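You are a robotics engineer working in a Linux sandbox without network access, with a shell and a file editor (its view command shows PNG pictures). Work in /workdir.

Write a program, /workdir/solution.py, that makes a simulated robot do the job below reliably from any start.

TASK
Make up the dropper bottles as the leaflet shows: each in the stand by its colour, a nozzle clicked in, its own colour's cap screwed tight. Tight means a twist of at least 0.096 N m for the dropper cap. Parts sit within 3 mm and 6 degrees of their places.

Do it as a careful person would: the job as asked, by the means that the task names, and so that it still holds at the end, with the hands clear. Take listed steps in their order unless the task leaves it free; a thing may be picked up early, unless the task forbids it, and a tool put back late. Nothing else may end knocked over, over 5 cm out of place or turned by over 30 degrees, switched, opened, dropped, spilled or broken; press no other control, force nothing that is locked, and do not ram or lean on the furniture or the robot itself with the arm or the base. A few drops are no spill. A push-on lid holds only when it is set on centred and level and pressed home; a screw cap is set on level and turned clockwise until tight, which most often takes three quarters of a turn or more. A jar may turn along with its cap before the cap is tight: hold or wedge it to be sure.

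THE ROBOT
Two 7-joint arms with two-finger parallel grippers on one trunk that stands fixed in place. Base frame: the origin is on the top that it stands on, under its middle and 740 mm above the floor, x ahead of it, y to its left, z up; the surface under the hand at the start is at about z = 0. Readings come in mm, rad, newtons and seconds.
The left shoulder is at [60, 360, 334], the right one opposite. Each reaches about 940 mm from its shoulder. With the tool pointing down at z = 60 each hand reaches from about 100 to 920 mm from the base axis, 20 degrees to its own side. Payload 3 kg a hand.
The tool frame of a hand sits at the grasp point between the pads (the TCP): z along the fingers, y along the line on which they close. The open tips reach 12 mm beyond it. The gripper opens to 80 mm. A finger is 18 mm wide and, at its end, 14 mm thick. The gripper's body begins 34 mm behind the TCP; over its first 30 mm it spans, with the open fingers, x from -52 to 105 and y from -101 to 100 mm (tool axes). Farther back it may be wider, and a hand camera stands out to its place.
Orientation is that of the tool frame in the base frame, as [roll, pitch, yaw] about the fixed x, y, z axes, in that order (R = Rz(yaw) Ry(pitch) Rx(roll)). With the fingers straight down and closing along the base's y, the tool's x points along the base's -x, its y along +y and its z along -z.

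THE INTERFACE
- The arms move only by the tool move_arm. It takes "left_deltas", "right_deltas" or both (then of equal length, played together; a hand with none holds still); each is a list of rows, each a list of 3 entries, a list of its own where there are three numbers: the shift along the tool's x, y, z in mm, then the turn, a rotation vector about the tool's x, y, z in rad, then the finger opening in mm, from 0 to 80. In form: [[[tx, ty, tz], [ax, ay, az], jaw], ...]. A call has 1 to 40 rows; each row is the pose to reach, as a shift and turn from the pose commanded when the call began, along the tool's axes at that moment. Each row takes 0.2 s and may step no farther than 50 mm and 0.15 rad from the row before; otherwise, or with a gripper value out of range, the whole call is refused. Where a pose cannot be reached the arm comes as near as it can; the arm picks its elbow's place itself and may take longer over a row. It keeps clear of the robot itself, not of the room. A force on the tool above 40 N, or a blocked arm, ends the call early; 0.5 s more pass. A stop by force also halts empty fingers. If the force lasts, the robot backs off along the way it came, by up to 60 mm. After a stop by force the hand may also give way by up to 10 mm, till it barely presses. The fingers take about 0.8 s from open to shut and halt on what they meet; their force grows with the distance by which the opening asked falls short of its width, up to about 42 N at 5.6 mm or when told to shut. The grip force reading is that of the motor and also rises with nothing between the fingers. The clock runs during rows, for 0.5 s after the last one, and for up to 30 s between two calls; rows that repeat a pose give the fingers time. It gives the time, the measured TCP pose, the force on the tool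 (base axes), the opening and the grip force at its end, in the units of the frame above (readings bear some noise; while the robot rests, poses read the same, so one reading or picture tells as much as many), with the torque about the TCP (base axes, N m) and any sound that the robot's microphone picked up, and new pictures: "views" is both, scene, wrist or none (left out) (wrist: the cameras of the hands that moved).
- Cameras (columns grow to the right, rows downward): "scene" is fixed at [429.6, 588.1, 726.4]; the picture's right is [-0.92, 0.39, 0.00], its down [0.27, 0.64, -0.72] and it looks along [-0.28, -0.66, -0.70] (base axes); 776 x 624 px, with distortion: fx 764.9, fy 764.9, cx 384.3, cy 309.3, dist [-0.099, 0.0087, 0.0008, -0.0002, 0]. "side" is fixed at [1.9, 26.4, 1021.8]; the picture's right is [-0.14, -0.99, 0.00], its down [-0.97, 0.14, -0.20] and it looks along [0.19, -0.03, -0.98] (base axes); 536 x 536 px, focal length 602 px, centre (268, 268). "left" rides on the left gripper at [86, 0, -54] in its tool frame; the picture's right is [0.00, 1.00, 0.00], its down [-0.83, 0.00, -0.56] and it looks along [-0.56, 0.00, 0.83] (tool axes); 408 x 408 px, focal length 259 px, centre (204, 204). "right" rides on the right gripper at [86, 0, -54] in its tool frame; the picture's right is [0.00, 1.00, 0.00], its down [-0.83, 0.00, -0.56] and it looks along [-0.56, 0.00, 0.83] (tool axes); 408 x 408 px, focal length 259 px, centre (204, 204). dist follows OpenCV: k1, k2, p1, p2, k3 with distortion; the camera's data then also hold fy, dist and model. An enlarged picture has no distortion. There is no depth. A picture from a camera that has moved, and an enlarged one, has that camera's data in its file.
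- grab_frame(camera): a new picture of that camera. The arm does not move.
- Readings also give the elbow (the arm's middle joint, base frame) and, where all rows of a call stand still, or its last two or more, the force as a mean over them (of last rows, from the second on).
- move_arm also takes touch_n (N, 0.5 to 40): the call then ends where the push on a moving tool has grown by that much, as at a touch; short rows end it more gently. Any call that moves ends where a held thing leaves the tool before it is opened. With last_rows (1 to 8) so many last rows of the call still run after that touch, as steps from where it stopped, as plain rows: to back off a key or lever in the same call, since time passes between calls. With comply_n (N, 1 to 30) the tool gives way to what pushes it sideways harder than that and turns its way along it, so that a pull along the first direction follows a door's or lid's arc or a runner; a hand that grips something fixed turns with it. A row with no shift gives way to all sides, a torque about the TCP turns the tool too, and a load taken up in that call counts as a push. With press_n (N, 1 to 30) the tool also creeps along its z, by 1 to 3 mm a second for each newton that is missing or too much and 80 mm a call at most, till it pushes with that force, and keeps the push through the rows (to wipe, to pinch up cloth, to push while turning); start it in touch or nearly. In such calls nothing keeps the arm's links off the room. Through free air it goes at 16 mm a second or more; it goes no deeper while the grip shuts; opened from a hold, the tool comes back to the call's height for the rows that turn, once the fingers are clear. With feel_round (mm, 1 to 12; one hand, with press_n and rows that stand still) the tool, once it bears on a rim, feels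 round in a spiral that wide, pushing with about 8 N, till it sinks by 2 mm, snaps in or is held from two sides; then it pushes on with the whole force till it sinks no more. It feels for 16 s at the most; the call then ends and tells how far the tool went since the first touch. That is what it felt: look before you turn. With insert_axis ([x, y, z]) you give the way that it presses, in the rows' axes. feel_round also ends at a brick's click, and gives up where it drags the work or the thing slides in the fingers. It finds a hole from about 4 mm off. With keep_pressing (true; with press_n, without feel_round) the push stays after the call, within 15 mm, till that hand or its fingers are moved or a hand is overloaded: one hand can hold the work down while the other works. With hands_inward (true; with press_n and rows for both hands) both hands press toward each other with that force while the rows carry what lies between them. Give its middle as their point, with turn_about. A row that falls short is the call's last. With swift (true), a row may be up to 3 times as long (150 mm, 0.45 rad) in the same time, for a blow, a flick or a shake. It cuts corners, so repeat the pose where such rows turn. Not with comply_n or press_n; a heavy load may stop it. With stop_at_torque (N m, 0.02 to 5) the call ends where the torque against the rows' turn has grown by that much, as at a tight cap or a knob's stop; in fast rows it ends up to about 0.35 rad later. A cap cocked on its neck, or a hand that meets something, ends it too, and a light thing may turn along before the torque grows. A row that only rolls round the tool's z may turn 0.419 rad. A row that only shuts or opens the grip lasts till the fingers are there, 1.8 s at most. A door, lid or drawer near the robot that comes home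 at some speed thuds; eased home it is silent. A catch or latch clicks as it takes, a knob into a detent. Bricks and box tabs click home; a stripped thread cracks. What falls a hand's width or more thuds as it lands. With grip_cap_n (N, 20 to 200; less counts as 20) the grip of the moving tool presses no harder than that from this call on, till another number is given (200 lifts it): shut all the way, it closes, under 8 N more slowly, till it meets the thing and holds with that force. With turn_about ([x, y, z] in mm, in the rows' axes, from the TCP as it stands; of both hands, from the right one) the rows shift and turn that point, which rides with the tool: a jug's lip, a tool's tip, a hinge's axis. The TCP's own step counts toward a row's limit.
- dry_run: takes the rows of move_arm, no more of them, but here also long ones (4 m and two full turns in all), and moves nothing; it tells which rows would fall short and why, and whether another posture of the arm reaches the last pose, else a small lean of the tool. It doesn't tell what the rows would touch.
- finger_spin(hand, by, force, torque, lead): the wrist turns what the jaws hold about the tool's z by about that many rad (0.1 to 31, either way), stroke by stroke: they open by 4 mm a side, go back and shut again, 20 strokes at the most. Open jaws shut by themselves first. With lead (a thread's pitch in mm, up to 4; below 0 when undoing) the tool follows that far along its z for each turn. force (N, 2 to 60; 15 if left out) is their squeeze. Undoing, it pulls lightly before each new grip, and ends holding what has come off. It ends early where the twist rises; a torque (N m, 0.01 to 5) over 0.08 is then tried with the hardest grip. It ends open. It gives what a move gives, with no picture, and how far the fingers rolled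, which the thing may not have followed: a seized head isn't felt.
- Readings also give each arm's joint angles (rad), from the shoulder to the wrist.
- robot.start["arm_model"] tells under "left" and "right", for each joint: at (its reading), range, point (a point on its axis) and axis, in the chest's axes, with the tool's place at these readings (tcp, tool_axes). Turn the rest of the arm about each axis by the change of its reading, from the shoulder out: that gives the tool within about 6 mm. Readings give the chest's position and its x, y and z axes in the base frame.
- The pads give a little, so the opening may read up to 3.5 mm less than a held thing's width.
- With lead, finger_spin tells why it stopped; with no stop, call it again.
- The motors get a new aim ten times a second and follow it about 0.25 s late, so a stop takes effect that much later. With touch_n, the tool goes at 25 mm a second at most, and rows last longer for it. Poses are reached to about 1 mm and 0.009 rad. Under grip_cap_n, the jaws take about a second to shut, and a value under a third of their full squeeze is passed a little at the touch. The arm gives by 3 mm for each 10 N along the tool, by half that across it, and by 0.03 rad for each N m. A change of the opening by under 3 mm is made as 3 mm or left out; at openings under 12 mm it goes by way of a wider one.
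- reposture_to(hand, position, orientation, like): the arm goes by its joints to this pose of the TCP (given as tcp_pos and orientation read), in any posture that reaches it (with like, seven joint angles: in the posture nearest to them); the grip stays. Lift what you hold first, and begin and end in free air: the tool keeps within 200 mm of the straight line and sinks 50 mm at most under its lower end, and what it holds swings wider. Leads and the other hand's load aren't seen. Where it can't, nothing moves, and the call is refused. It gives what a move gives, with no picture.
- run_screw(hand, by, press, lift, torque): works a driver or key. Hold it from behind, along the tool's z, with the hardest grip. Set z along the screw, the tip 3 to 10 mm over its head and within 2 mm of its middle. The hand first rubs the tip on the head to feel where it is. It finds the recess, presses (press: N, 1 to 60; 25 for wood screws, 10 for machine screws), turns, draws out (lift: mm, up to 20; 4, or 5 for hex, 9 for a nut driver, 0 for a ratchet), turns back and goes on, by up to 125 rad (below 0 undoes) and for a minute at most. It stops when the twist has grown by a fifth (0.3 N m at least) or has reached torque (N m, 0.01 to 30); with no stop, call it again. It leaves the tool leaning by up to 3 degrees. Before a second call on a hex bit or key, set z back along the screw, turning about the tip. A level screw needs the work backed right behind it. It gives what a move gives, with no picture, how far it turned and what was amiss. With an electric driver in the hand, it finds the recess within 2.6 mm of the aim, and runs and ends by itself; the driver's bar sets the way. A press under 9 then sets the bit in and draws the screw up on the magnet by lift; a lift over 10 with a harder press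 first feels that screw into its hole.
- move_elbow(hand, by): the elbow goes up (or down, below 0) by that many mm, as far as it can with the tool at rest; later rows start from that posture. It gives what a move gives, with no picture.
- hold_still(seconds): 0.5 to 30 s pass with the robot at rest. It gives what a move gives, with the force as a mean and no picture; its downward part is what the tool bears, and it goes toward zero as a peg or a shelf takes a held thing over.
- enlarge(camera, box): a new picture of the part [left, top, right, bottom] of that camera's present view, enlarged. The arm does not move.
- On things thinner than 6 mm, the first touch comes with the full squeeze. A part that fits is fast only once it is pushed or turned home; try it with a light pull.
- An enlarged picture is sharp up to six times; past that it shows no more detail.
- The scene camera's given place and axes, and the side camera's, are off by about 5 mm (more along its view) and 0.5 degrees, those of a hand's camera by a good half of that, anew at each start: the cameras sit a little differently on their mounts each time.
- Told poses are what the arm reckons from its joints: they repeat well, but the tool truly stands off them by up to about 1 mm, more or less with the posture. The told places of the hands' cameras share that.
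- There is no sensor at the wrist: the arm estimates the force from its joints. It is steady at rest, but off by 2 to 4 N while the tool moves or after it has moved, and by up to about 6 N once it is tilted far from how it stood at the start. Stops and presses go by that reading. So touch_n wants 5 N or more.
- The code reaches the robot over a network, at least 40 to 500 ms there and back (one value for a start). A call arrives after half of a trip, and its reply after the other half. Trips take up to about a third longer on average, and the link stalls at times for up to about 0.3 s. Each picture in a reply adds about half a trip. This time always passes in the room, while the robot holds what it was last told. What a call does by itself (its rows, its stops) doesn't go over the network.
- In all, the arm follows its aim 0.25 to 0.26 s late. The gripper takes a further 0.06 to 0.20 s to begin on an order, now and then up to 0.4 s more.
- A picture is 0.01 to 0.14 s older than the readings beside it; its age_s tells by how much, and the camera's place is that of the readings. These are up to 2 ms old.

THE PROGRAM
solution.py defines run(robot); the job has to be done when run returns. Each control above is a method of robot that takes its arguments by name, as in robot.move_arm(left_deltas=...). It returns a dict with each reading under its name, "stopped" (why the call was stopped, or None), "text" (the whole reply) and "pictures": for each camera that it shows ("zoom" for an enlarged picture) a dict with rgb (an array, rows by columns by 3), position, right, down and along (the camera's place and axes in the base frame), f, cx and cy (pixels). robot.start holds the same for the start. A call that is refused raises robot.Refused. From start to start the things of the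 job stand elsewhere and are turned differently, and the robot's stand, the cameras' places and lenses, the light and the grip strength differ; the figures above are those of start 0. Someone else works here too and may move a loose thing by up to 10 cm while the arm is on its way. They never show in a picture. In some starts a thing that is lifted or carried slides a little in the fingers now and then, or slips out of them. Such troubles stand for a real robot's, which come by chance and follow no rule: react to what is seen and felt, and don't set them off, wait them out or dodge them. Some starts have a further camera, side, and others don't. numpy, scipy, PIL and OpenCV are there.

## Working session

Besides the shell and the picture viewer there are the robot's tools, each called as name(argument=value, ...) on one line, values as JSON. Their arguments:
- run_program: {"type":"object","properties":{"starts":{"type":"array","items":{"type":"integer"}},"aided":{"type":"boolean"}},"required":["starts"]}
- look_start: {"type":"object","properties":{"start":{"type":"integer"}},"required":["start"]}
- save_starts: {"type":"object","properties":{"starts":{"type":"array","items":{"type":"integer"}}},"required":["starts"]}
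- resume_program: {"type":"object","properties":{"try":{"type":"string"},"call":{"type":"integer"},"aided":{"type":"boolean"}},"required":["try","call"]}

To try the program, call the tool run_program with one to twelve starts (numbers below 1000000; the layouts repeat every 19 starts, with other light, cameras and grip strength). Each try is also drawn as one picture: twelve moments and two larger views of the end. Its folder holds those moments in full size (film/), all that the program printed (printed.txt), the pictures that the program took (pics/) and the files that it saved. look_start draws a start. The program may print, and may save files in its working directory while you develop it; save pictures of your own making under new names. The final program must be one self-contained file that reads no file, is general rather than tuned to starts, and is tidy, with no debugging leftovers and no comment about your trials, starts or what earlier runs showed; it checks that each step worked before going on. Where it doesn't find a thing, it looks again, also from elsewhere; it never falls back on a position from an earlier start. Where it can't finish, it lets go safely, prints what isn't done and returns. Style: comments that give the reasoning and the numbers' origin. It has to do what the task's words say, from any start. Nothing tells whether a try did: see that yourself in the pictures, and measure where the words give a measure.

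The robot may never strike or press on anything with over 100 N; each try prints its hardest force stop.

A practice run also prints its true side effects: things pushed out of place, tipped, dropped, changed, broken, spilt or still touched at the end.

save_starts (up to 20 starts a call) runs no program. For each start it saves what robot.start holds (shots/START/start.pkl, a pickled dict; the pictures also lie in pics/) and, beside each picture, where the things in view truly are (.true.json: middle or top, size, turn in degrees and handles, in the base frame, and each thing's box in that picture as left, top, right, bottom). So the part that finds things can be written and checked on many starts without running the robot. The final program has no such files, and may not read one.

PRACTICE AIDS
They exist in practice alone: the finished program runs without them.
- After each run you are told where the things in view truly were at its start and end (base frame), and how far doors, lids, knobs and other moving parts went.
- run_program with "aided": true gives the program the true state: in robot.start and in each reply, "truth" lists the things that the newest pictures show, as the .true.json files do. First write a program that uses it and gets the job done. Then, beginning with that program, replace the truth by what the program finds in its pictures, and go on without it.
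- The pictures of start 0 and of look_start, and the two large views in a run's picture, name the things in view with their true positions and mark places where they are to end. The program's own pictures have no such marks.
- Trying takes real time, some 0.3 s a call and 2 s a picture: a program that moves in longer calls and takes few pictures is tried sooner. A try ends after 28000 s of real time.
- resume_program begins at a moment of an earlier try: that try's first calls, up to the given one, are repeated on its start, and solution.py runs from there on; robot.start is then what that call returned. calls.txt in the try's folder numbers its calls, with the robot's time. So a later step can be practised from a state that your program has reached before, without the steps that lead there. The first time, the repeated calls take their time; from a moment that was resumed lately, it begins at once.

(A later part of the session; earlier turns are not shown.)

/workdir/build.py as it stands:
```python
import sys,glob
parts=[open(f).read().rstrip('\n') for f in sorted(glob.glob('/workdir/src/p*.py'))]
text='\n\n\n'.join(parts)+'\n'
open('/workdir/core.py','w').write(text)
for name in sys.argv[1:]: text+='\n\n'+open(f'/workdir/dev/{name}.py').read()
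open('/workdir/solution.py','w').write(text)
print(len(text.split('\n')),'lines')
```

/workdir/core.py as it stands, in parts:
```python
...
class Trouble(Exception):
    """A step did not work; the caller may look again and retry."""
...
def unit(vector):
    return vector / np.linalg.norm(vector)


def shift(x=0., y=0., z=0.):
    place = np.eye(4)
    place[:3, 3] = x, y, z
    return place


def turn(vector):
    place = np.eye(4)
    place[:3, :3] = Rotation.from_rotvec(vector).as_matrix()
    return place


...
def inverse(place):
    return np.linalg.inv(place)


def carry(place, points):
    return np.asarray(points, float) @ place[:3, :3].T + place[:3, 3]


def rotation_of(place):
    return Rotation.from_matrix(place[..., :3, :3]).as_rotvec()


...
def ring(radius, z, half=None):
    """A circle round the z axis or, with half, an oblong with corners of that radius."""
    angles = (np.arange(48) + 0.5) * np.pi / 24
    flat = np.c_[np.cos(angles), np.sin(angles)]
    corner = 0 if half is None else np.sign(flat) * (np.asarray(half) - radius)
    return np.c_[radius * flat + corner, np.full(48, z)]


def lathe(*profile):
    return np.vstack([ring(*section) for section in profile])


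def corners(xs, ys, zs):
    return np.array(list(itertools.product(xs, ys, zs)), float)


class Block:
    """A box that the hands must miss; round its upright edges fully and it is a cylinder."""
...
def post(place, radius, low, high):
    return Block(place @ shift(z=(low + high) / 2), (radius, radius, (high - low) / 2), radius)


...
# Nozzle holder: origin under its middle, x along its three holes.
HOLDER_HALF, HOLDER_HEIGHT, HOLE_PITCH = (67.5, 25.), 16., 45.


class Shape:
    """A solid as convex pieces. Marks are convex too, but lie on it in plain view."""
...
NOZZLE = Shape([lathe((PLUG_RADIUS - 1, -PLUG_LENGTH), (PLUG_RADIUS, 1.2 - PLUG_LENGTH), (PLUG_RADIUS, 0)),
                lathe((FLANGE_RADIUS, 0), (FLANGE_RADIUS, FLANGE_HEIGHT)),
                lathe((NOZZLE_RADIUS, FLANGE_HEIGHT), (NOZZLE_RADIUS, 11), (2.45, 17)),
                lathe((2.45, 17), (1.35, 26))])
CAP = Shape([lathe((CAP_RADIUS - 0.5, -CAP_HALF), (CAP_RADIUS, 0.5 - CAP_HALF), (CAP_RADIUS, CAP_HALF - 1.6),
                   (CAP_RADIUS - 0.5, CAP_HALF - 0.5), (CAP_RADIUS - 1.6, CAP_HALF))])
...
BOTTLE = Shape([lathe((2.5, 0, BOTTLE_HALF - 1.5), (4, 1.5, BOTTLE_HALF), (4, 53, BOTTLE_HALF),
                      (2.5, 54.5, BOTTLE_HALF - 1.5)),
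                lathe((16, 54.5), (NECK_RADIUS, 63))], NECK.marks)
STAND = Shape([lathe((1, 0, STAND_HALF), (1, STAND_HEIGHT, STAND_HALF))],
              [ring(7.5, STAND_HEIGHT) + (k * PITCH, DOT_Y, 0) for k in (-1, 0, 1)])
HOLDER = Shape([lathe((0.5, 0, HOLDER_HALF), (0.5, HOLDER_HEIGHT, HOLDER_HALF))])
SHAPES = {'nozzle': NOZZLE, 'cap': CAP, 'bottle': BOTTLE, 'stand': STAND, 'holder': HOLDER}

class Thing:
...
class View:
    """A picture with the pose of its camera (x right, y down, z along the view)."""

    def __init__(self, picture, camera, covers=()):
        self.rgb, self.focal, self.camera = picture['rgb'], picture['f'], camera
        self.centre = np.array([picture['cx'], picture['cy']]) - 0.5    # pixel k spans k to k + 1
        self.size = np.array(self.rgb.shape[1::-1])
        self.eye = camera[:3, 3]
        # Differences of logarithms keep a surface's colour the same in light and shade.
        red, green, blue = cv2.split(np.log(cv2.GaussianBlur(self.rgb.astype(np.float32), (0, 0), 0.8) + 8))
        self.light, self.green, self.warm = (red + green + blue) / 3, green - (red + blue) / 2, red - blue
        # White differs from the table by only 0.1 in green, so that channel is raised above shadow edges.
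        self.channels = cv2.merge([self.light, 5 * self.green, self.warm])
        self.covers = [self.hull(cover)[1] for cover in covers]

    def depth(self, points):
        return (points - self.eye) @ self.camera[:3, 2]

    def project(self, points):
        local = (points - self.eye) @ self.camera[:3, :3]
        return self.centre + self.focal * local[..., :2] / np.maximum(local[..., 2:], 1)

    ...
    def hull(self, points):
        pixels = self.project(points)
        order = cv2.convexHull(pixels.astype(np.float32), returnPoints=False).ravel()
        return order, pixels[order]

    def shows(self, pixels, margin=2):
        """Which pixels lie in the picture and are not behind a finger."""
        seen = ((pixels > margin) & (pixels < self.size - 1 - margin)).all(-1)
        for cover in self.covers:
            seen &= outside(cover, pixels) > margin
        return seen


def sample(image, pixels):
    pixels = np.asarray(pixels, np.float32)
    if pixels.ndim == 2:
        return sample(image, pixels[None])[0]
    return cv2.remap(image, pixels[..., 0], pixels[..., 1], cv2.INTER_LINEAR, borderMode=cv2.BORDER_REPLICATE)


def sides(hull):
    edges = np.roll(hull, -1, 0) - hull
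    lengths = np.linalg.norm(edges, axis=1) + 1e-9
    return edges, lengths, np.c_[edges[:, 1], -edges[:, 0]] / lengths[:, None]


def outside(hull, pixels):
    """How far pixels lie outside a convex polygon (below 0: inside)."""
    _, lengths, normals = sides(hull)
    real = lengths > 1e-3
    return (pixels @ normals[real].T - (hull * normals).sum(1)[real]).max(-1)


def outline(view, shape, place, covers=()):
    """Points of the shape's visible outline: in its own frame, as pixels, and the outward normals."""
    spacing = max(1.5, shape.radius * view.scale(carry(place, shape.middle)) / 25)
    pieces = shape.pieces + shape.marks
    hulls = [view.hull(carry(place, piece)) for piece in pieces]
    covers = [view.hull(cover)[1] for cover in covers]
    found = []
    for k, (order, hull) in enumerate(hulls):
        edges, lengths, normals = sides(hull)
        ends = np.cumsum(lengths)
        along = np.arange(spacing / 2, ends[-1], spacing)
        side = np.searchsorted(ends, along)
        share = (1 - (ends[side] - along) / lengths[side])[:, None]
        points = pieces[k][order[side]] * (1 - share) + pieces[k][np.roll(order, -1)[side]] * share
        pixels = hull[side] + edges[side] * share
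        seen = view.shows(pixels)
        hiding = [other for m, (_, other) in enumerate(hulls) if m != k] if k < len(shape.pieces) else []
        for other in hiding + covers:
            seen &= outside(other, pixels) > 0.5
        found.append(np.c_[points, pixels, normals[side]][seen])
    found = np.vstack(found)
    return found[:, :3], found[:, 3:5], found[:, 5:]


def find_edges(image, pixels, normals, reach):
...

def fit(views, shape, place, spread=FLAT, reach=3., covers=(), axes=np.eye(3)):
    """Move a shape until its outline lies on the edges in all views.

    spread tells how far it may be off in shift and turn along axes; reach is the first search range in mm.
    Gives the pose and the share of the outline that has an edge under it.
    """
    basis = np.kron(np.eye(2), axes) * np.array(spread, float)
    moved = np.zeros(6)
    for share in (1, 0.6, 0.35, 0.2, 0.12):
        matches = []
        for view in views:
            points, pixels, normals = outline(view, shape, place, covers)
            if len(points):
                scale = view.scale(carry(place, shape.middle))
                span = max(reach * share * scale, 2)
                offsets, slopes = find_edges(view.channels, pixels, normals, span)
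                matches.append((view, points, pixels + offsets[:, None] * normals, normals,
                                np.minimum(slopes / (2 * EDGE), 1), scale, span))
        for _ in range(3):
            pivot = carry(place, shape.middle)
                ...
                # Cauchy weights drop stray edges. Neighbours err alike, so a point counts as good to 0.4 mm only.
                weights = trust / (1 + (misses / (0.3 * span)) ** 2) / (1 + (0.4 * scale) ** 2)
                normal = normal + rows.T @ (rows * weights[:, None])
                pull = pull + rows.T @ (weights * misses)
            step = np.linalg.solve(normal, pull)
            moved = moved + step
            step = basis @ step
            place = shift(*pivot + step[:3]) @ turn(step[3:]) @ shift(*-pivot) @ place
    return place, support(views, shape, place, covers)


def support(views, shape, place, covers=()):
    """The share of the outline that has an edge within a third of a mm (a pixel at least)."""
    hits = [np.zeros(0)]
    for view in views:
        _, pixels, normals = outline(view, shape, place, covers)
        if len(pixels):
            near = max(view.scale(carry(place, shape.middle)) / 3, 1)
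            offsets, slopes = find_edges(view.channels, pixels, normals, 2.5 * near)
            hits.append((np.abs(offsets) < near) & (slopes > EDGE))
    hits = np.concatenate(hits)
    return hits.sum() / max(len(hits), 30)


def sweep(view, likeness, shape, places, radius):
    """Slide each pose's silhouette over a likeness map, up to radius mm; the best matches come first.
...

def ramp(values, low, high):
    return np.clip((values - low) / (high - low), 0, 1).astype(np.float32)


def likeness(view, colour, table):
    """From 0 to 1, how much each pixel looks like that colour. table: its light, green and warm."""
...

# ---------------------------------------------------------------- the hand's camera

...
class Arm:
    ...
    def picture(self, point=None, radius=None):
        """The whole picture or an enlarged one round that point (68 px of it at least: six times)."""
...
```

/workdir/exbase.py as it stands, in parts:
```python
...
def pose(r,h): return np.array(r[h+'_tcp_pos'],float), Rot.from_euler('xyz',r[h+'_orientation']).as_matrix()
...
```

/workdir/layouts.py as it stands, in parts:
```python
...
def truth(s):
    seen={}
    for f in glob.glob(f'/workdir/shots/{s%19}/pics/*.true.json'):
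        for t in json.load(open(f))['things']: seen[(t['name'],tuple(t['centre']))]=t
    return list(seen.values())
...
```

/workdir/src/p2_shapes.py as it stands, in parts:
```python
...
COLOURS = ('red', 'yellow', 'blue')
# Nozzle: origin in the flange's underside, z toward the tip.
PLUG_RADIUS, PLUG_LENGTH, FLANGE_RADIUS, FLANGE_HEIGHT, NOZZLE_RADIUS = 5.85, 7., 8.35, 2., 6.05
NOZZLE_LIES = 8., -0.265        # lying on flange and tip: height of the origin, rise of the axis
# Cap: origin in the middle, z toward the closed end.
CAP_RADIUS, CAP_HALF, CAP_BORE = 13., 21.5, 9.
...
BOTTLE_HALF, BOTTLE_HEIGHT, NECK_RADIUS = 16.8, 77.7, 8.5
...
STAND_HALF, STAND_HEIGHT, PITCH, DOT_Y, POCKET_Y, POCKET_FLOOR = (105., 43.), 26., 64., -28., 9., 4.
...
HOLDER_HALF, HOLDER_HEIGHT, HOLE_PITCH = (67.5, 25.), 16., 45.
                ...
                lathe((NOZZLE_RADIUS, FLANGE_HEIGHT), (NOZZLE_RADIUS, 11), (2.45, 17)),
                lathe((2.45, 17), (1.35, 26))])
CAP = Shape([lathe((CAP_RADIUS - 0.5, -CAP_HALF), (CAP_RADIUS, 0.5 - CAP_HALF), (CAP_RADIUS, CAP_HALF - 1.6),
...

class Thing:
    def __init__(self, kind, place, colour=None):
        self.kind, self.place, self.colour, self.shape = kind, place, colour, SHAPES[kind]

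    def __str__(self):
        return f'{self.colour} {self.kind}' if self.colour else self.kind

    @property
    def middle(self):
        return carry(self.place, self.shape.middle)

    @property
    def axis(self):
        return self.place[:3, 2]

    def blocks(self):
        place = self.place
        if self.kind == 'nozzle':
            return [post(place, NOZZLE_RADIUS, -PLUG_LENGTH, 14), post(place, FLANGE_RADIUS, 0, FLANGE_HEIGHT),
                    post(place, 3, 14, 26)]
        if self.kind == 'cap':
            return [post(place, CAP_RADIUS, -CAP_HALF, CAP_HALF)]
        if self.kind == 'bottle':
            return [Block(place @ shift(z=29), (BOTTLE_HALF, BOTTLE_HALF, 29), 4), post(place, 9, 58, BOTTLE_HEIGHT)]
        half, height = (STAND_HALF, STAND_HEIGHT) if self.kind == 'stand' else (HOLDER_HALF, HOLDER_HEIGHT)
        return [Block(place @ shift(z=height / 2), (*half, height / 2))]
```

View /workdir/v/a.jpg

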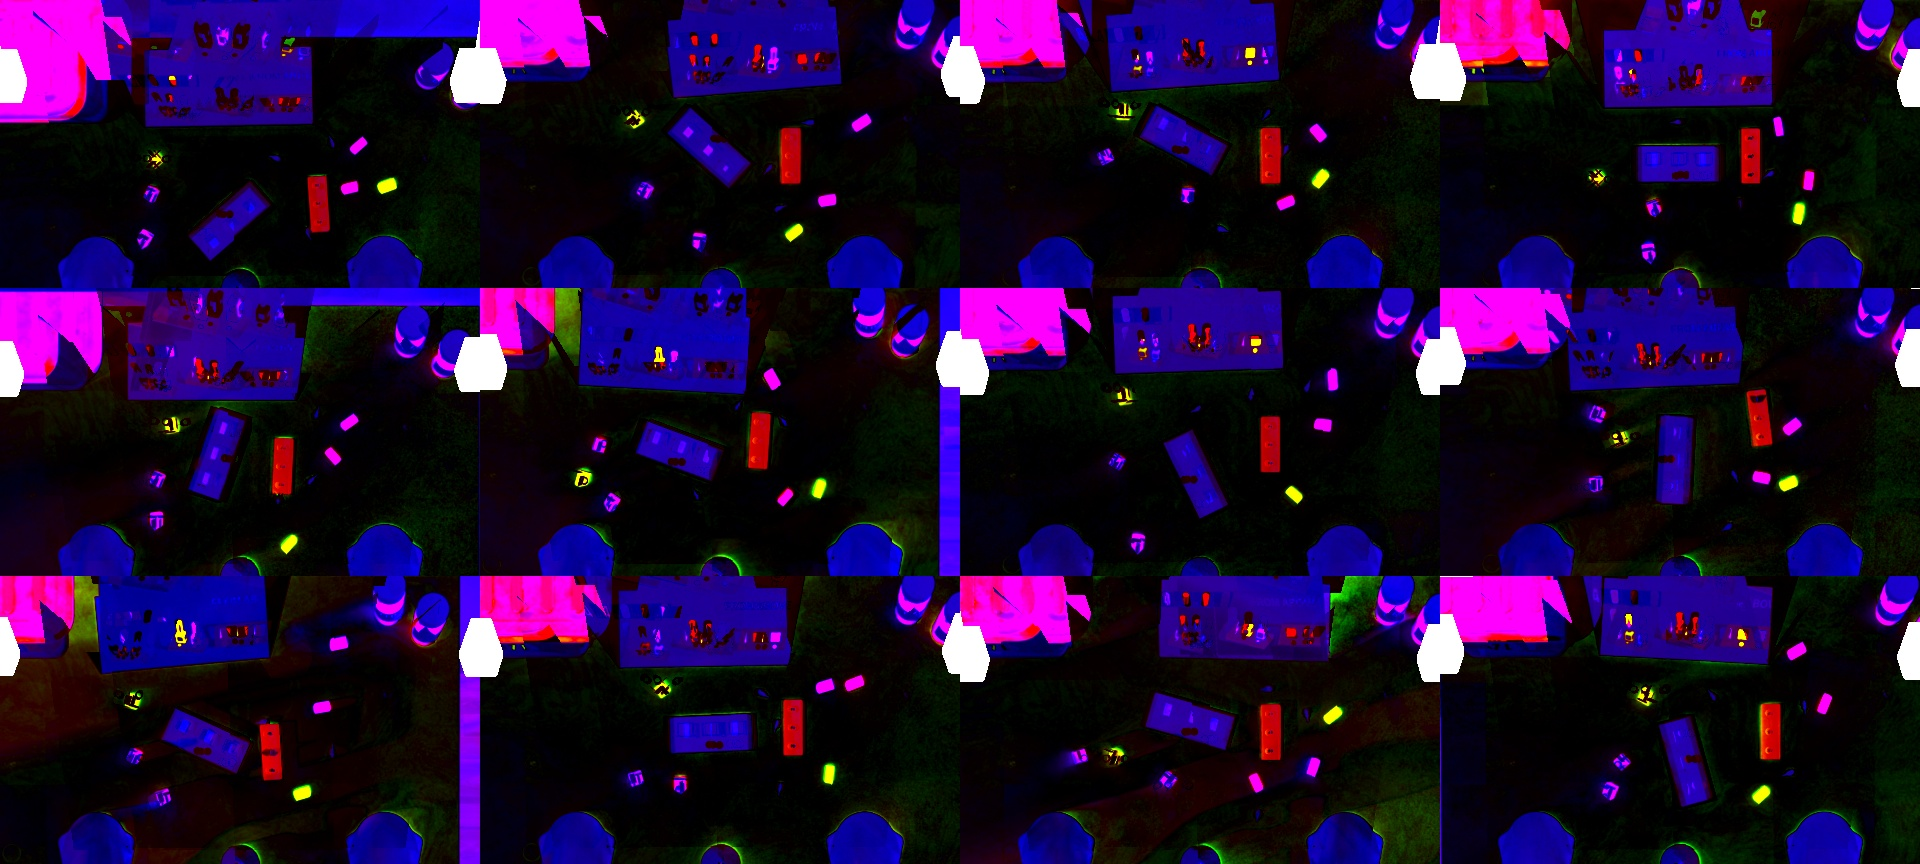

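```bash
cd /workdir && python - <<'E'
s=open('src/p3_vision.py').read()
s=s.replace('''    def __init__(self, picture, camera, covers=()):
        self.rgb, self.focal, self.camera = picture['rgb'], picture['f'], camera
''','''    def __init__(self, picture, camera, covers=(), table=(0, 0)):
        """covers: convex pieces in front of all else. table: the table's green and warm in this camera."""
        self.rgb, self.focal, self.camera, self.table = picture['rgb'], picture['f'], camera, table
''')
s=s.replace('''        self.covers = [self.hull(cover)[1] for cover in covers]

''','''        self.covers = [self.hull(cover)[1] for cover in covers]
        self.maps = {}

''')
s=s.replace('''            seen &= outside(cover, pixels) > margin
        return seen
''','''            seen &= outside(cover, pixels) > margin
        return seen

    def hidden(self, points, blocks):
        """Which points have a block between them and the camera."""
        steps = np.geomspace(1.5, 150, 30)
        toward = self.eye - points
        rays = points[:, None] + steps[:, None] * (toward / np.linalg.norm(toward, axis=1)[:, None])[:, None]
        middle = rays.mean(0)
        width = np.linalg.norm(rays[:, 0] - middle[0], axis=1).max()
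        hidden = np.zeros(len(points), bool)
        for block in blocks:
            near = block.distance(middle) < width
            if near.any():
                hidden |= (block.distance(rays[:, near]) < -0.3).any(1)
        return hidden

    def likeness(self, colour):
        """From 0 to 1, how much each pixel looks like that colour; 'any' is all but the table's."""
        if colour not in self.maps:
            green, warm = self.green - self.table[0], self.warm - self.table[1]
            # Sun and shade change the table's green by 0.02 and its warm by 0.2; each ramp begins there or beyond.
            if colour == 'red':
                found = ramp(-green, 0.2, 0.4) * ramp(warm, 0.5, 0.9)
            elif colour == 'yellow':
                found = ramp(green, 0.05, 0.2) * ramp(warm, 0.7, 1.2)
            elif colour == 'blue':
                found = ramp(-warm, 0.5, 0.9)
            elif colour == 'wood':
                found = ramp(warm, 0.35, 0.6) * ramp(-np.abs(green + 0.05), -0.25, -0.15)
            elif colour == 'white':
                found = (ramp(-green, 0.015, 0.07) * ramp(-np.abs(warm), -0.65, -0.45) * ramp(green, -0.35, -0.25)
                         * ramp(self.light - np.median(self.light), -1.2, -0.8))
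            else:
                found = np.maximum(ramp(-green, 0.015, 0.07), ramp(np.abs(warm), 0.35, 0.6))
            self.maps[colour] = found
        return self.maps[colour]


def ramp(values, low, high):
    return np.clip((values - low) / (high - low), 0, 1).astype(np.float32)
''')
a=s.index("def ramp(values, low, high):\n    return np.clip((values - low) / (high - low), 0, 1).astype(np.float32)\n\n\ndef likeness"); b=s.index("# ---------------------------------------------------------------- the hand's camera")
s=s[:a]+s[b:]
s=s.replace("def outline(view, shape, place, covers=()):","def outline(view, shape, place, blocks=()):")
s=s.replace("    covers = [view.hull(cover)[1] for cover in covers]\n    found = []","    found = []")
s=s.replace('''        hiding = [other for m, (_, other) in enumerate(hulls) if m != k] if k < len(shape.pieces) else []
        for other in hiding + covers:
            seen &= outside(other, pixels) > 0.5
''','''        for m, (_, other) in enumerate(hulls):
            if m != k and k < len(shape.pieces):
                seen &= outside(other, pixels) > 0.5
''')
s=s.replace('''    found = np.vstack(found)
''','''    found = np.vstack(found)
    if len(found):
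        found = found[~view.hidden(carry(place, found[:, :3]), blocks)]
''')
s=s.replace("reach=3., covers=(), axes","reach=3., blocks=(), axes").replace("outline(view, shape, place, covers)","outline(view, shape, place, blocks)").replace("support(views, shape, place, covers)","support(views, shape, place, blocks)").replace("def support(views, shape, place, covers=()):","def support(views, shape, place, blocks=()):")
s=s.replace("    Gives the pose and the share of the outline that has an edge under it.","    What the blocks hide is left out. Gives the pose and the share of the outline that has an edge under it.")
open('src/p3_vision.py','w').write(s)
E
cat > src/p5_find.py <<'E'
# ---------------------------------------------------------------- finding things on the table

CELL = 3.       # side of a cell in the plan of the table
PLAN = np.stack(np.meshgrid(np.arange(0, 760, CELL), np.arange(-660, 661, CELL), [0.], indexing='ij'), -1)[:, :, 0]


def plans(views, colour, height):
    """Each view's likeness map laid on the plan at that height; masked where the view does not show it."""
    layers = []
    for view in views:
        pixels = view.project(PLAN + (0, 0, height))
        layers.append(np.ma.array(sample(cv2.blur(view.likeness(colour), (5, 5)), pixels), mask=~view.shows(pixels)))
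    return np.ma.stack(layers)


def oblong(plan, half, angles):
    """Where an oblong with these half sides stands out most from a rim round it: the contrast, and its pose."""
    reach = int(np.hypot(*half) / CELL) + 8
    cells = CELL * corners(*[np.arange(-reach, reach + 1)] * 2, [0]).reshape(2 * reach + 1, -1, 3)
    best = -1, None
    for angle in angles:
        distance = Block(turn(Z * angle), (*half, 1000)).distance(cells)
        inner, rim = (distance < -2) & (distance > -16), (distance > 3) & (distance < 15)
        scores = cv2.filter2D(plan.astype(np.float32), -1, inner / inner.sum() - rim / rim.sum())
        if scores.max() > best[0]:
            best = scores.max(), shift(*PLAN.reshape(-1, 3)[scores.argmax()]) @ turn(Z * angle)
    return best


def covered(blocks, margin):
    """The cells of the plan that lie under these blocks or within the margin of them."""
    cells = np.zeros(PLAN.shape[:2], bool)
    for block in blocks:
        cells |= block.distance(PLAN + (0, 0, block.place[2, 3])) < margin
    return cells


def peaks(plan, least, count):
    """The highest summits of a plan, blurred to about the size of a part."""
    plan = cv2.GaussianBlur(plan.astype(np.float32), (0, 0), 5 / CELL)
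    tops = (plan == cv2.dilate(plan, np.ones((9, 9)))) & (plan > least)
    return PLAN[tops][np.argsort(-plan[tops])[:count]]


class Clutter:
    """Whatever else is not bare table, as columns as high as the storage box (159 mm); used like a block."""
    HEIGHT = 165.

    def __init__(self, cells):
        cells = cv2.morphologyEx(cells.astype(np.uint8), cv2.MORPH_OPEN, np.ones((11, 11)))
        self.distances = CELL * cv2.distanceTransform(1 - cells, cv2.DIST_L2, 5)

    def distance(self, points):
        cells = np.clip(np.round((points[..., :2] - PLAN[0, 0, :2]) / CELL), 0, np.array(PLAN.shape[:2]) - 1).astype(int)
        return np.hypot(self.distances[cells[..., 0], cells[..., 1]], np.maximum(points[..., 2] - self.HEIGHT, 0))


def find_leaflet(views):
    """The leaflet, from its lower edge: the front of a pale strip as wide as the sheet. It faces the robot."""
    plan = plans(views, 'white', 0).min(0).filled(0)
    score, place = oblong(cv2.dilate(plan, np.ones((1, 9))) * plans(views, 'any', 0).min(0).filled(0),
                          (60, LEAFLET_HALF), np.radians(np.arange(-24, 25, 1.5)))
    place, support = fit(views, LEAFLET, place @ shift(-60), reach=12)
    place, support = fit(views, LEAFLET, place, reach=4)
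    return Thing('leaflet', place), score, support
E
python - <<'E'
s=open('/workdir/src/p2_shapes.py').read()
s=s.replace('''HOLDER_HALF, HOLDER_HEIGHT, HOLE_PITCH = (67.5, 25.), 16., 45.
''','''HOLDER_HALF, HOLDER_HEIGHT, HOLE_PITCH = (67.5, 25.), 16., 45.
# Leaflet: an A3 sheet that leans back; origin in the middle of its lower edge, x away from the robot.
LEAFLET_HALF, LEAFLET_LENGTH, LEAFLET_LEAN = 210., 297., 0.47
''')
s=s.replace('''SHAPES = {'nozzle': NOZZLE, 'cap': CAP, 'bottle': BOTTLE, 'stand': STAND, 'holder': HOLDER}''','''LEAFLET = Shape([carry(turn(Y * LEAFLET_LEAN), corners([0], (-LEAFLET_HALF, LEAFLET_HALF), (0, LEAFLET_LENGTH)))])
SHAPES = {'nozzle': NOZZLE, 'cap': CAP, 'bottle': BOTTLE, 'stand': STAND, 'holder': HOLDER, 'leaflet': LEAFLET}''')
open('/workdir/src/p2_shapes.py','w').write(s)
E
python build.py; cat > sv.py <<'E'
import pickle,glob,numpy as np,cv2,time
from core import *
from layouts import truth
np.set_printoptions(precision=2,suppress=True,linewidth=170)
def load(s):
    f=sorted(glob.glob(f'/workdir/runs/*_start{s}/survey.pkl'))[-1]
    vs=[View(p,c,cov) for _,p,c,cov in pickle.load(open(f,'rb'))]
    for v in vs:
        px=v.project(corners(np.arange(150,400,10),np.arange(-450,451,10),[0])); px=px[v.shows(px)]
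        v.table=[np.median(sample(c,px)) for c in (v.green,v.warm)]
    return vs
def tr(s,name): return [t for t in truth(s) if name in t['name']]
E
python - <<'E'
from sv import *
for s in range(12):
    vs=load(s); t0=time.time(); L,sc,sup=find_leaflet(vs); t=tr(s,'leaflet')[0]
    P,sup2=fit(vs,LEAFLET,L.place,(30,30,3,0,.1,1),6,axes=L.place[:3,:3])
    print(s,L.place[:3,3],round(np.degrees(rotation_of(L.place)[2]),1),t['yaw']+90,carry(inverse(L.place),t['centre']),round(sc,2),round(sup,2),(inverse(L.place)@P)[:3,3],rotation_of(inverse(L.place)@P)[1].round(3),round(sup2,2),round(time.time()-t0,1))
E
```

```text
815 lines
0 [407.86  29.88   0.  ] 1.0 1.0 [ 95.13  -1.49 133.  ] 0.52 0.38 [-0.93 -1.47 -0.84] 0.022 0.44 0.6
1 [493.63 -93.47   0.  ] 4.7 5.0 [ 93.75   0.71 133.  ] 0.57 0.54 [-2.54  0.54  6.79] 0.068 0.66 0.6
2 [506.1   13.09   0.  ] 4.1 4.0 [ 93.08  -0.72 133.  ] 0.58 0.28 [-2.31 -0.45  3.47] 0.034 0.42 0.6
3 [453.53 -20.55   0.  ] 0.3 1.0 [ 95.48   1.04 133.  ] 0.6 0.39 [-1.03  1.06  4.16] 0.053 0.46 0.6
4 [440.67  72.28   0.  ] -0.0 0.0 [ 95.33  -1.27 133.  ] 0.52 0.53 [-1.66 -0.81  6.62] 0.055 0.64 0.6
5 [467.1  145.39   0.  ] -3.2 -3.0 [ 94.05  -0.12 133.  ] 0.61 0.76 [-1.79 -0.01  5.04] 0.05 0.95 0.6
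6 [513.85   2.99   0.  ] 1.8 2.0 [ 95.2   -0.04 133.  ] 0.56 0.39 [-1.79  0.82  3.12] 0.035 0.47 0.6
7 [472.97  66.57   0.  ] 2.5 3.0 [ 93.09  -0.6  133.  ] 0.54 0.52 [-0.91 -0.34  2.42] 0.009 0.58 0.6
8 [496.73 137.62   0.  ] 5.5 5.0 [ 95.54  -1.76 133.  ] 0.59 0.51 [-2.16 -0.98  6.11] 0.058 0.54 0.6
9 [495.2   41.83   0.  ] 1.0 1.0 [ 93.82   0.47 133.  ] 0.57 0.61 [-1.58 -0.41  3.76] 0.032 0.72 0.6
10 [ 599.11 -646.03    0.  ] -9.6 -1.0 [-80.   528.08 133.  ] 0.39 0.27 [ 0.32 -0.28 -0.06] -0.001 0.33 0.6
11 [511.93  -8.92   0.  ] -3.3 -3.0 [ 92.27  -0.8  133.  ] 0.51 0.57 [-1.06 -0.27  2.32] 0.021 0.59 0.6
```

```bash
cd /workdir && python - <<'E'
s=open('src/p5_find.py').read()
s=s[:s.index('def find_leaflet')]+'''def find_leaflet(views):
    """The leaflet, from the front of the strip that it hides. It faces the robot; the blue lid beside it is none of it."""
    plan = (plans(views, 'any', 0) - plans(views, 'blue', 0)).min(0).filled(0) * (np.abs(PLAN[..., 1]) < 540)
    contrast, place = oblong(plan, (100, LEAFLET_HALF), np.radians(np.arange(-24, 25, 1.5)))
    place, _ = fit(views, LEAFLET, place @ shift(-100), reach=12)
    return Thing('leaflet', fit(views, LEAFLET, place, reach=4)[0]), contrast
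'''
open('src/p5_find.py','w').write(s)
s=open('src/p2_shapes.py').read()
s=s.replace('210., 297., 0.47','210., 297., 0.52').replace("corners([0], (-LEAFLET_HALF, LEAFLET_HALF), (0, LEAFLET_LENGTH))","corners([0], (-LEAFLET_HALF, LEAFLET_HALF), (0, LEAFLET_LENGTH)) - (4, 0, 0)")
open('src/p2_shapes.py','w').write(s)
E
python build.py; python - <<'E'
from sv import *
for s in range(12):
    vs=load(s); t0=time.time(); L,sc=find_leaflet(vs); t=tr(s,'leaflet')[0]
    P,sup2=fit(vs,LEAFLET,L.place,(30,30,3,0,.1,1),6,axes=L.place[:3,:3])
    print(s,L.place[:3,3],round(np.degrees(rotation_of(L.place)[2]),1),t['yaw']+90,carry(inverse(L.place),t['centre']),round(sc,2),round(support(vs,LEAFLET,L.place),2),(inverse(L.place)@P)[:3,3],rotation_of(inverse(L.place)@P)[1].round(3),round(sup2,2),round(time.time()-t0,1))
E
```

```text
813 lines
0 [409.16  28.16   0.  ] 1.0 1.0 [ 93.86   0.24 133.  ] 0.6 0.46 [ 0.67  0.33 -1.1 ] -0.017 0.4 0.6
1 [496.32 -92.68   0.  ] 4.7 5.0 [ 91.01   0.24 133.  ] 0.67 0.53 [-2.12  0.09  5.19] 0.035 0.63 0.6
2 [507.86  14.11   0.  ] 4.3 4.0 [ 91.26  -1.93 133.  ] 0.7 0.47 [-0.55 -1.32  1.42] -0.016 0.43 0.6
3 [455.49 -19.64   0.  ] 0.6 1.0 [ 93.51  -0.31 133.  ] 0.74 0.61 [0.46 0.14 2.05] 0.003 0.49 0.6
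4 [443.6   71.03   0.  ] -0.1 0.0 [ 92.4   0.1 133. ] 0.59 0.48 [-1.12  0.43  4.52] 0.005 0.65 0.6
5 [469.85 145.32   0.  ] -3.2 -3.0 [ 91.31  -0.22 133.  ] 0.69 0.75 [-1.06 -0.09  3.03] 0.001 0.96 0.5
6 [516.22   3.87   0.  ] 2.1 2.0 [ 92.8   -1.31 133.  ] 0.65 0.48 [-0.64  0.02  1.04] -0.016 0.49 0.6
7 [475.86  64.45   0.  ] 2.5 3.0 [ 90.29   1.57 133.  ] 0.64 0.64 [-0.28  1.55  0.76] -0.03 0.57 0.6
8 [499.51 136.22   0.  ] 5.4 5.0 [ 92.91  -0.   133.  ] 0.66 0.6 [-1.36  0.61  4.12] 0.009 0.56 0.6
9 [497.77  42.47   0.  ] 1.1 1.0 [ 91.25  -0.24 133.  ] 0.69 0.66 [-0.63 -1.01  1.78] -0.018 0.71 0.6
10 [ 516.21 -108.03    0.  ] -1.5 -1.0 [ 91.86  -1.58 133.  ] 0.51 0.68 [-0.5   0.09  0.7 ] 0.013 0.71 0.5
11 [514.44 -10.84   0.  ] -3.4 -3.0 [ 89.65   1.11 133.  ] 0.62 0.68 [-0.01  1.52  0.1 ] -0.032 0.61 0.6
```

```bash
cd /workdir && python - <<'E'
s=open('src/p2_shapes.py').read()
s=s[:s.index('class Thing:')]+'''class Thing:
    """leans: it does not lie or stand in its plain way, so its height and slant have to be measured too."""

    def __init__(self, kind, place, colour=None, leans=False):
        self.kind, self.place, self.colour, self.leans, self.shape = kind, place, colour, leans, SHAPES[kind]

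    def __str__(self):
        return f'{self.colour} {self.kind}' if self.colour else self.kind

    def at(self, place):
        return Thing(self.kind, place, self.colour)

    @property
    def middle(self):
        return carry(self.place, self.shape.middle)

    @property
    def axis(self):
        return self.place[:3, 2]

    def blocks(self):
        place = self.place
        if self.kind == 'nozzle':
            return [post(place, NOZZLE_RADIUS, -PLUG_LENGTH, 14), post(place, FLANGE_RADIUS, 0, FLANGE_HEIGHT),
                    post(place, 3, 14, NOZZLE_TIP)]
        if self.kind == 'cap':
            return [post(place, CAP_RADIUS, -CAP_HALF, CAP_HALF)]
        if self.kind == 'bottle':
            return [Block(place @ shift(z=29), (BOTTLE_HALF, BOTTLE_HALF, 29), 4), post(place, 9, 58, BOTTLE_HEIGHT)]
        if self.kind == 'leaflet':      # the sheet, a little steeper to be safe, and its foot behind it
            return [Block(place @ turn(Y * (LEAFLET_LEAN - 0.03)) @ shift(55, 0, 150), (60, LEAFLET_HALF + 2, 155)),
                    Block(place @ shift(95), (100, LEAFLET_HALF + 2, 3))]
        half, height = (STAND_HALF, STAND_HEIGHT) if self.kind == 'stand' else (HOLDER_HALF, HOLDER_HEIGHT)
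        return [Block(place @ shift(z=height / 2), (*half, height / 2))]


def blocks_of(things):
    return [block for thing in things for block in thing.blocks()]
'''
s=s.replace("NOZZLE_RADIUS = 5.85, 7., 8.35, 2., 6.05","NOZZLE_RADIUS, NOZZLE_TIP = 5.85, 7., 8.35, 2., 6.05, 26.").replace("lathe((2.45, 17), (1.35, 26))","lathe((2.45, 17), (1.35, NOZZLE_TIP))")
s=s.replace("NOZZLE_LIES = 8., -0.265        # lying on flange and tip: height of the origin, rise of the axis","NOZZLE_RISE = -0.27             # of its axis when it lies on flange and tip")
open('src/p2_shapes.py','w').write(s)
s=open('src/p5_find.py').read()
s=s[:s.index('def find_leaflet')]+'''def find_leaflet(views):
    """The leaflet, from the strip of table that it hides. It faces the robot; the blue lid is no part of it."""
    plan = (plans(views, 'any', 0) - plans(views, 'blue', 0)).min(0).filled(0) * (np.abs(PLAN[..., 1]) < 540)
    contrast, place = oblong(plan, (100, LEAFLET_HALF), np.radians(np.arange(-24, 25, 1.5)))
    if contrast < 0.3:
        raise Trouble('the leaflet is not to be seen')
    place, _ = fit(views, LEAFLET, place @ shift(-100), reach=12)
    return Thing('leaflet', fit(views, LEAFLET, place, reach=4)[0])


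def tints(views, points):
    """For each colour, how much of it the views show at these points."""
    shown = [(view, view.project(points)[view.shows(view.project(points))]) for view in views]
    return np.array([np.concatenate([[0]] + [sample(view.likeness(colour), pixels) for view, pixels in shown
                                             if len(pixels)]).mean() for colour in COLOURS])


def find_stand(views, free):
    """The stand, and the colours of its dots along its x. Its oblong fits two ways round; the dots tell which."""
    plan = (plans(views, 'any', STAND_HEIGHT) - plans(views, 'wood', STAND_HEIGHT)).min(0).filled(0) * free
    contrast, place = oblong(plan, STAND_HALF, np.radians(np.arange(0, 180, 3)))
    ways = []
    for way in (place, place @ turn(Z * np.pi)):
        way, _ = fit(views, STAND, way, reach=6)
        dots = np.array([tints(views, carry(way, ring(4, STAND_HEIGHT) + (k * PITCH, DOT_Y, 0))) for k in (-1, 0, 1)])
        ways += [(dots[range(3), order].min(), order, way) for order in itertools.permutations(range(3))]
    tint, order, place = max(ways, key=lambda way: way[0])
    DEBUG.append(('stand', contrast, tint))
    if contrast < 0.4 or tint < 0.15:
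        raise Trouble('the stand with its three dots is not to be seen')
    return Thing('stand', fit(views, STAND, place)[0]), [COLOURS[k] for k in order]


def find_holder(views, free):
    contrast, place = oblong(plans(views, 'wood', HOLDER_HEIGHT).mean(0).filled(0) * free, HOLDER_HALF,
                             np.radians(np.arange(0, 180, 4)))
    DEBUG.append(('holder', contrast))
    return Thing('holder', fit(views, HOLDER, place, reach=5)[0]) if contrast > 0.4 else None


def resting(kind, spot, level, azimuth, rise):
    """A part's pose with its middle over the spot, its axis along that heading and its lowest point on the level."""
    shape = SHAPES[kind]
    place = turn(Z * azimuth) @ turn(Y * (np.pi / 2 - rise))
    middle = carry(place, shape.middle)
    return shift(spot[0] - middle[0], spot[1] - middle[1], level - carry(place, np.vstack(shape.pieces))[:, 2].min()) @ place


def attitudes(kind, spot, fixtures):
    """The ways in which a part may rest near a spot: lists of poses, each with whether it leans."""
    around, up = np.arange(24) * np.pi / 12, np.pi / 2
    gaps = [(thing.blocks()[0].distance(np.r_[spot[:2], 8]), thing) for thing in fixtures]
    levels = [2 * thing.middle[2] for gap, thing in gaps if gap < 0] + [0] * all(gap > -12 for gap, _ in gaps)
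    ways = []
    for level in levels:
        turns = {'bottle': ((around[:6], up), (around, 0)), 'cap': ((around[:12], 0), ([0], up)),
                 'nozzle': ((around, NOZZLE_RISE), ([0], up))}[kind]
        ways += [([resting(kind, spot, level, azimuth, rise) for azimuth in azimuths], False) for azimuths, rise in turns]
    if kind == 'nozzle' and HOLDER_HEIGHT in levels:
        ways[1] = [resting(kind, spot, HOLDER_HEIGHT - PLUG_LENGTH, 0, up)], False      # its plug in a hole
    if kind != 'bottle' and any(-12 < gap < 20 for gap, _ in gaps):
        ways += [([resting(kind, spot, 0, azimuth, rise) for azimuth in around], True) for rise in (-0.7, 0.2, 0.6)]
    return ways


def spread_of(thing):
    """How far a resting part may be off its guessed pose: x, y, z and the turns about them."""
    return (30, 30, 5, 0.4, 0.4, 1) if thing.leans else (30, 30, 0.5, 0.01, 0.01, 1)


def paint(view, thing):
    """The likeness map of a part. A bottle has white labels and a white neck."""
    white = view.likeness('white')
    if thing.kind == 'nozzle':
        return white
    return np.maximum(view.likeness(thing.colour), white) if thing.kind == 'bottle' else view.likeness(thing.colour)


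def seen_in(views, thing, blocks):
    """The views that show most of a part, those that look most steeply on it first."""
    points = carry(thing.place, np.vstack(thing.shape.pieces)[::13])
    good = [view for view in views if (view.shows(view.project(points)) & ~view.hidden(points, blocks)).mean() > 0.7]
    return sorted(good, key=lambda view: -unit(view.eye - thing.middle)[2])


def identify(views, kind, colour, spot, fixtures, radius=14):
    """The best pose for such a part near the spot, and its score: the mean of how well area and outline match."""
    blocks = blocks_of(fixtures)
    best = 0, None
    for places, leans in attitudes(kind, spot, fixtures):
        thing = Thing(kind, places[0], colour, leans)
        shown = seen_in(views, thing, blocks if not leans else ())[:3]
        if not shown:
            continue
        matches = sweep(shown[0], paint(shown[0], thing), thing.shape, places, radius)
        for match, place in matches[:2]:
            if match > 0.3:
                place, _ = fit(shown, thing.shape, place, spread_of(thing), 4, blocks)
                area = np.mean([sweep(view, paint(view, thing), thing.shape, [place], 0)[0][0] for view in shown])
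                score = (area + support(shown, thing.shape, place, blocks)) / 2 - 0.04 * leans
                best = max(best, (score, Thing(kind, place, colour, leans)), key=lambda pair: pair[0])
    return best


def find_parts(views, free, fixtures, wanted):
    """The loose parts: for each (kind, colour) in wanted the best match that no better one overlaps."""
    found = []
    solid = plans(views, 'any', 14).min(0).filled(0) * free
    for colour in COLOURS:
        for spot in peaks(solid * plans(views, colour, 14).mean(0).filled(0), 0.2, 5):
            found += [identify(views, kind, colour, spot, fixtures) for kind in ('bottle', 'cap') if (kind, colour) in wanted]
    if ('nozzle', None) in wanted:
        white = np.max([plans(views, 'white', height).mean(0).filled(0) for height in (8, 22)], 0)
        free = free & ~covered(blocks_of(thing for score, thing in found if score > 0.5), 4)
        found += [identify(views, 'nozzle', None, spot, fixtures) for spot in peaks(white * free, 0.15, 16)]
    parts, wanted = [], list(wanted)
    for score, thing in sorted(found, key=lambda pair: -pair[0]):
        take = score > 0.45 and (thing.kind, thing.colour) in wanted and all(block.distance(thing.middle) > 3 for block in blocks_of(parts))
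        if thing: DEBUG.append((take, str(thing), score, thing.middle, thing.axis, thing.leans))
        if take:
            wanted.remove((thing.kind, thing.colour))
            parts.append(thing)
    return parts


DEBUG = []
'''
open('src/p5_find.py','w').write(s)
E
python build.py; cat > t_find.py <<'E'
from sv import *
import sys,core
for s in map(int,sys.argv[1:]):
    vs=load(s); t0=time.time(); DEBUG.clear()
    L=find_leaflet(vs)
    fixed=[post(shift(),55,0,1000),post(shift(45,360),100,0,300),post(shift(45,-360),100,0,300)]
    free=~covered(fixed+[Block(L.place@shift(200),(205,215,1))],0)&(PLAN[...,0]<L.place[0,3]+170)
    S,cols=find_stand(vs,free); H=find_holder(vs,free)
    free&=~covered(S.blocks(),2)
    parts=find_parts(vs,free,[S,H],[(k,c) for k in('bottle','cap') for c in COLOURS]+[('nozzle',None)]*3)
    print('==',s,round(time.time()-t0,1),S.middle-tr(s,'stand')[0]['centre'],cols,np.round(DEBUG[0][1:],2),np.round(DEBUG[1][1],2),len(parts))
    ok=[]
    for d in DEBUG[2:]:
        T=min(tr(s,d[1].split()[-1]),key=lambda t:np.linalg.norm(t['centre']-d[3])); e=np.linalg.norm(T['centre']-d[3]); tilt=np.degrees(np.arccos(d[4][2]))
        if d[0] and e<2 and abs(tilt-T['tilt'])<5: ok.append(f'{d[1].split()[-1][0]}{d[2]:.2f}')
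        elif d[0] or d[2]>.42: print('  ',d[0],d[1],round(d[2],2),d[3],round(e,1),round(tilt),T['tilt'],d[5])
    print('  ',*ok)
    pickle.dump((L,S,H,parts,cols),open(f'v/world{s}.pkl','wb'))
E
python t_find.py 0 1 2 3 4 5 6 7 8 9 10 11
```

```text
945 lines
== 0 7.4 [-1.21 -1.31  0.  ] ['red', 'yellow', 'blue'] [0.98 0.91] 0.87 4
   False red bottle 0.42 [ 527.38 -488.03   16.83] 626.6 90 0 False
   c0.92 c0.80 b0.74 b0.60
== 1 7.4 [ 0.23 -0.18  0.  ] ['red', 'yellow', 'blue'] [0.99 0.99] 0.93 5
   False blue bottle 0.42 [ 221.84 -270.55   38.73] 326.8 2 0 False
   c0.91 c0.75 c0.74 b0.69 b0.62
== 2 6.8 [0.44 0.58 0.  ] ['red', 'yellow', 'blue'] [0.98 0.99] 0.95 5
   True blue cap 0.54 [581.23 533.28  12.93] 831.3 90 90 False
   False blue cap 0.52 [581.23 533.89  12.94] 831.9 90 90 False
   False blue cap 0.51 [581.22 532.26  12.96] 830.4 90 90 False
   False blue cap 0.5 [581.22 532.44  12.94] 830.5 90 90 False
   False yellow bottle 0.45 [ 275.37 -301.75   38.84] 335.3 1 0 False
   False red bottle 0.44 [ 620.63 -475.22   16.82] 575.6 90 0 False
   False blue cap 0.44 [581.23 507.19  12.92] 808.0 90 90 False
   c0.88 c0.72 b0.71 b0.63
== 3 7.5 [ 0.09 -0.29 -0.  ] ['red', 'yellow', 'blue'] [0.99 0.99] 0.98 4
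   False red bottle 0.71 [95.82 79.08 38.84] 0.9 1 0 False
   False red bottle 0.45 [ 610.82 -470.3    16.74] 562.0 90 0 False
   False blue cap 0.45 [583.26 526.71  12.95] 791.0 90 90 False
   False blue cap 0.44 [583.26 527.18  12.96] 791.4 90 90 False
   False blue cap 0.44 [583.27 526.65  12.96] 790.9 90 90 False
   c0.77 b0.71 c0.71 b0.65
== 4 7.7 [-1.07  0.22  0.  ] ['red', 'yellow', 'blue'] [0.98 0.99] 0.98 5
   False red bottle 0.72 [144.86 208.67  39.64] 0.7 0 0 False
   False red bottle 0.43 [ 569.04 -425.15   17.07] 550.6 90 0 False
   c0.90 c0.88 c0.76 b0.73 b0.62
== 5 7.1 [ 0.73 -0.62  0.  ] ['red', 'yellow', 'blue'] [0.99 0.99] 0.99 5
   False yellow bottle 0.66 [248.84 343.82  38.58] 0.5 0 0 False
   False red bottle 0.44 [ 481.26 -125.04   38.78] 284.4 0 0 False
   False blue cap 0.44 [584.77 526.64  13.01] 660.9 90 90 False
   False blue cap 0.43 [626.77 427.11  13.01] 571.5 90 90 False
   c0.93 c0.91 b0.81 c0.73 b0.67
== 6 7.7 [-0.18  0.39  0.  ] ['red', 'yellow', 'blue'] [0.98 0.93] 0.91 5
   False red bottle 0.71 [ 89.82 155.63  39.21] 0.5 0 0 False
   False red bottle 0.52 [ 477.3  -326.92   38.74] 404.2 1 0 False
   True blue bottle 0.47 [662.38 583.13  16.7 ] 450.2 90 0 False
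   False blue bottle 0.47 [660.3  583.02  16.63] 449.1 89 0 False
   False blue bottle 0.46 [663.51 583.05  16.77] 450.6 90 0 False
   False blue cap 0.42 [677.51 585.63  21.51] 933.1 0 90 False
   c0.87 b0.72 c0.69 b0.64
== 7 7.8 [0.78 0.07 0.  ] ['red', 'yellow', 'blue'] [0.99 0.99] 0.91 4
   False yellow bottle 0.62 [342.56 149.7   38.21] 1.8 0 0 False
   False red bottle 0.44 [ 369.13 -283.04   38.69] 308.2 0 0 False
   False red bottle 0.44 [ 655.59 -468.27   16.78] 604.6 90 0 False
   False red cap 0.42 [ 634.88 -481.11   12.95] 331.4 90 90 False
   False yellow bottle 0.42 [ 237.46 -271.68   38.62] 291.8 1 0 False
   c0.75 b0.74 c0.73 b0.63
== 8 8.1 [0.79 0.12 0.  ] ['red', 'yellow', 'blue'] [0.99 0.99] 0.93 5
   False red bottle 0.67 [171.31 192.58  39.85] 1.0 1 0 False
   False yellow bottle 0.61 [405.14 269.5   38.88] 1.0 1 0 False
   False yellow bottle 0.57 [406.01 269.56  38.65] 0.7 1 0 False
   True blue cap 0.5 [582.1  543.21  12.9 ] 771.3 90 90 False
   c0.88 c0.74 b0.67 b0.61
== 9 7.2 [1.39 0.11 0.  ] ['red', 'yellow', 'blue'] [0.99 0.99] 0.96 4
   False blue cap 0.43 [583.13 535.98  12.89] 809.4 90 90 False
   c0.83 c0.82 b0.77 b0.64
== 10 7.7 [0.58 0.37 0.  ] ['red', 'yellow', 'blue'] [0.98 0.99] 0.96 5
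   True yellow cap 0.79 [ 372.44 -329.92   12.48] 2.1 90 90 False
   False yellow bottle 0.69 [269.47 212.4   37.46] 1.7 1 0 False
   True blue bottle 0.45 [666.24 582.41  16.85] 485.7 90 0 False
   False blue bottle 0.45 [665.57 580.67  16.89] 484.1 91 0 False
   False red bottle 0.44 [ 639.68 -455.18   16.78] 558.6 90 0 False
   False blue bottle 0.42 [660.58 570.04  38.86] 473.4 0 0 False
   False red bottle 0.42 [ 247.94 -279.52   39.18] 325.1 2 0 False
   c0.81 b0.69 b0.68
== 11 7.2 [1.66 0.34 0.  ] ['red', 'yellow', 'blue'] [0.99 0.99] 0.98 4
   True red cap 0.85 [ 529.71 -289.73   11.27] 2.5 90 90 False
   False red bottle 0.75 [186.5  174.55  38.83] 1.6 0 0 False
   False red bottle 0.47 [ 614.04 -521.33   16.77] 621.2 90 0 False
   False red bottle 0.43 [ 614.57 -521.68   16.73] 621.8 90 0 False
   b0.75 c0.74 b0.66
```

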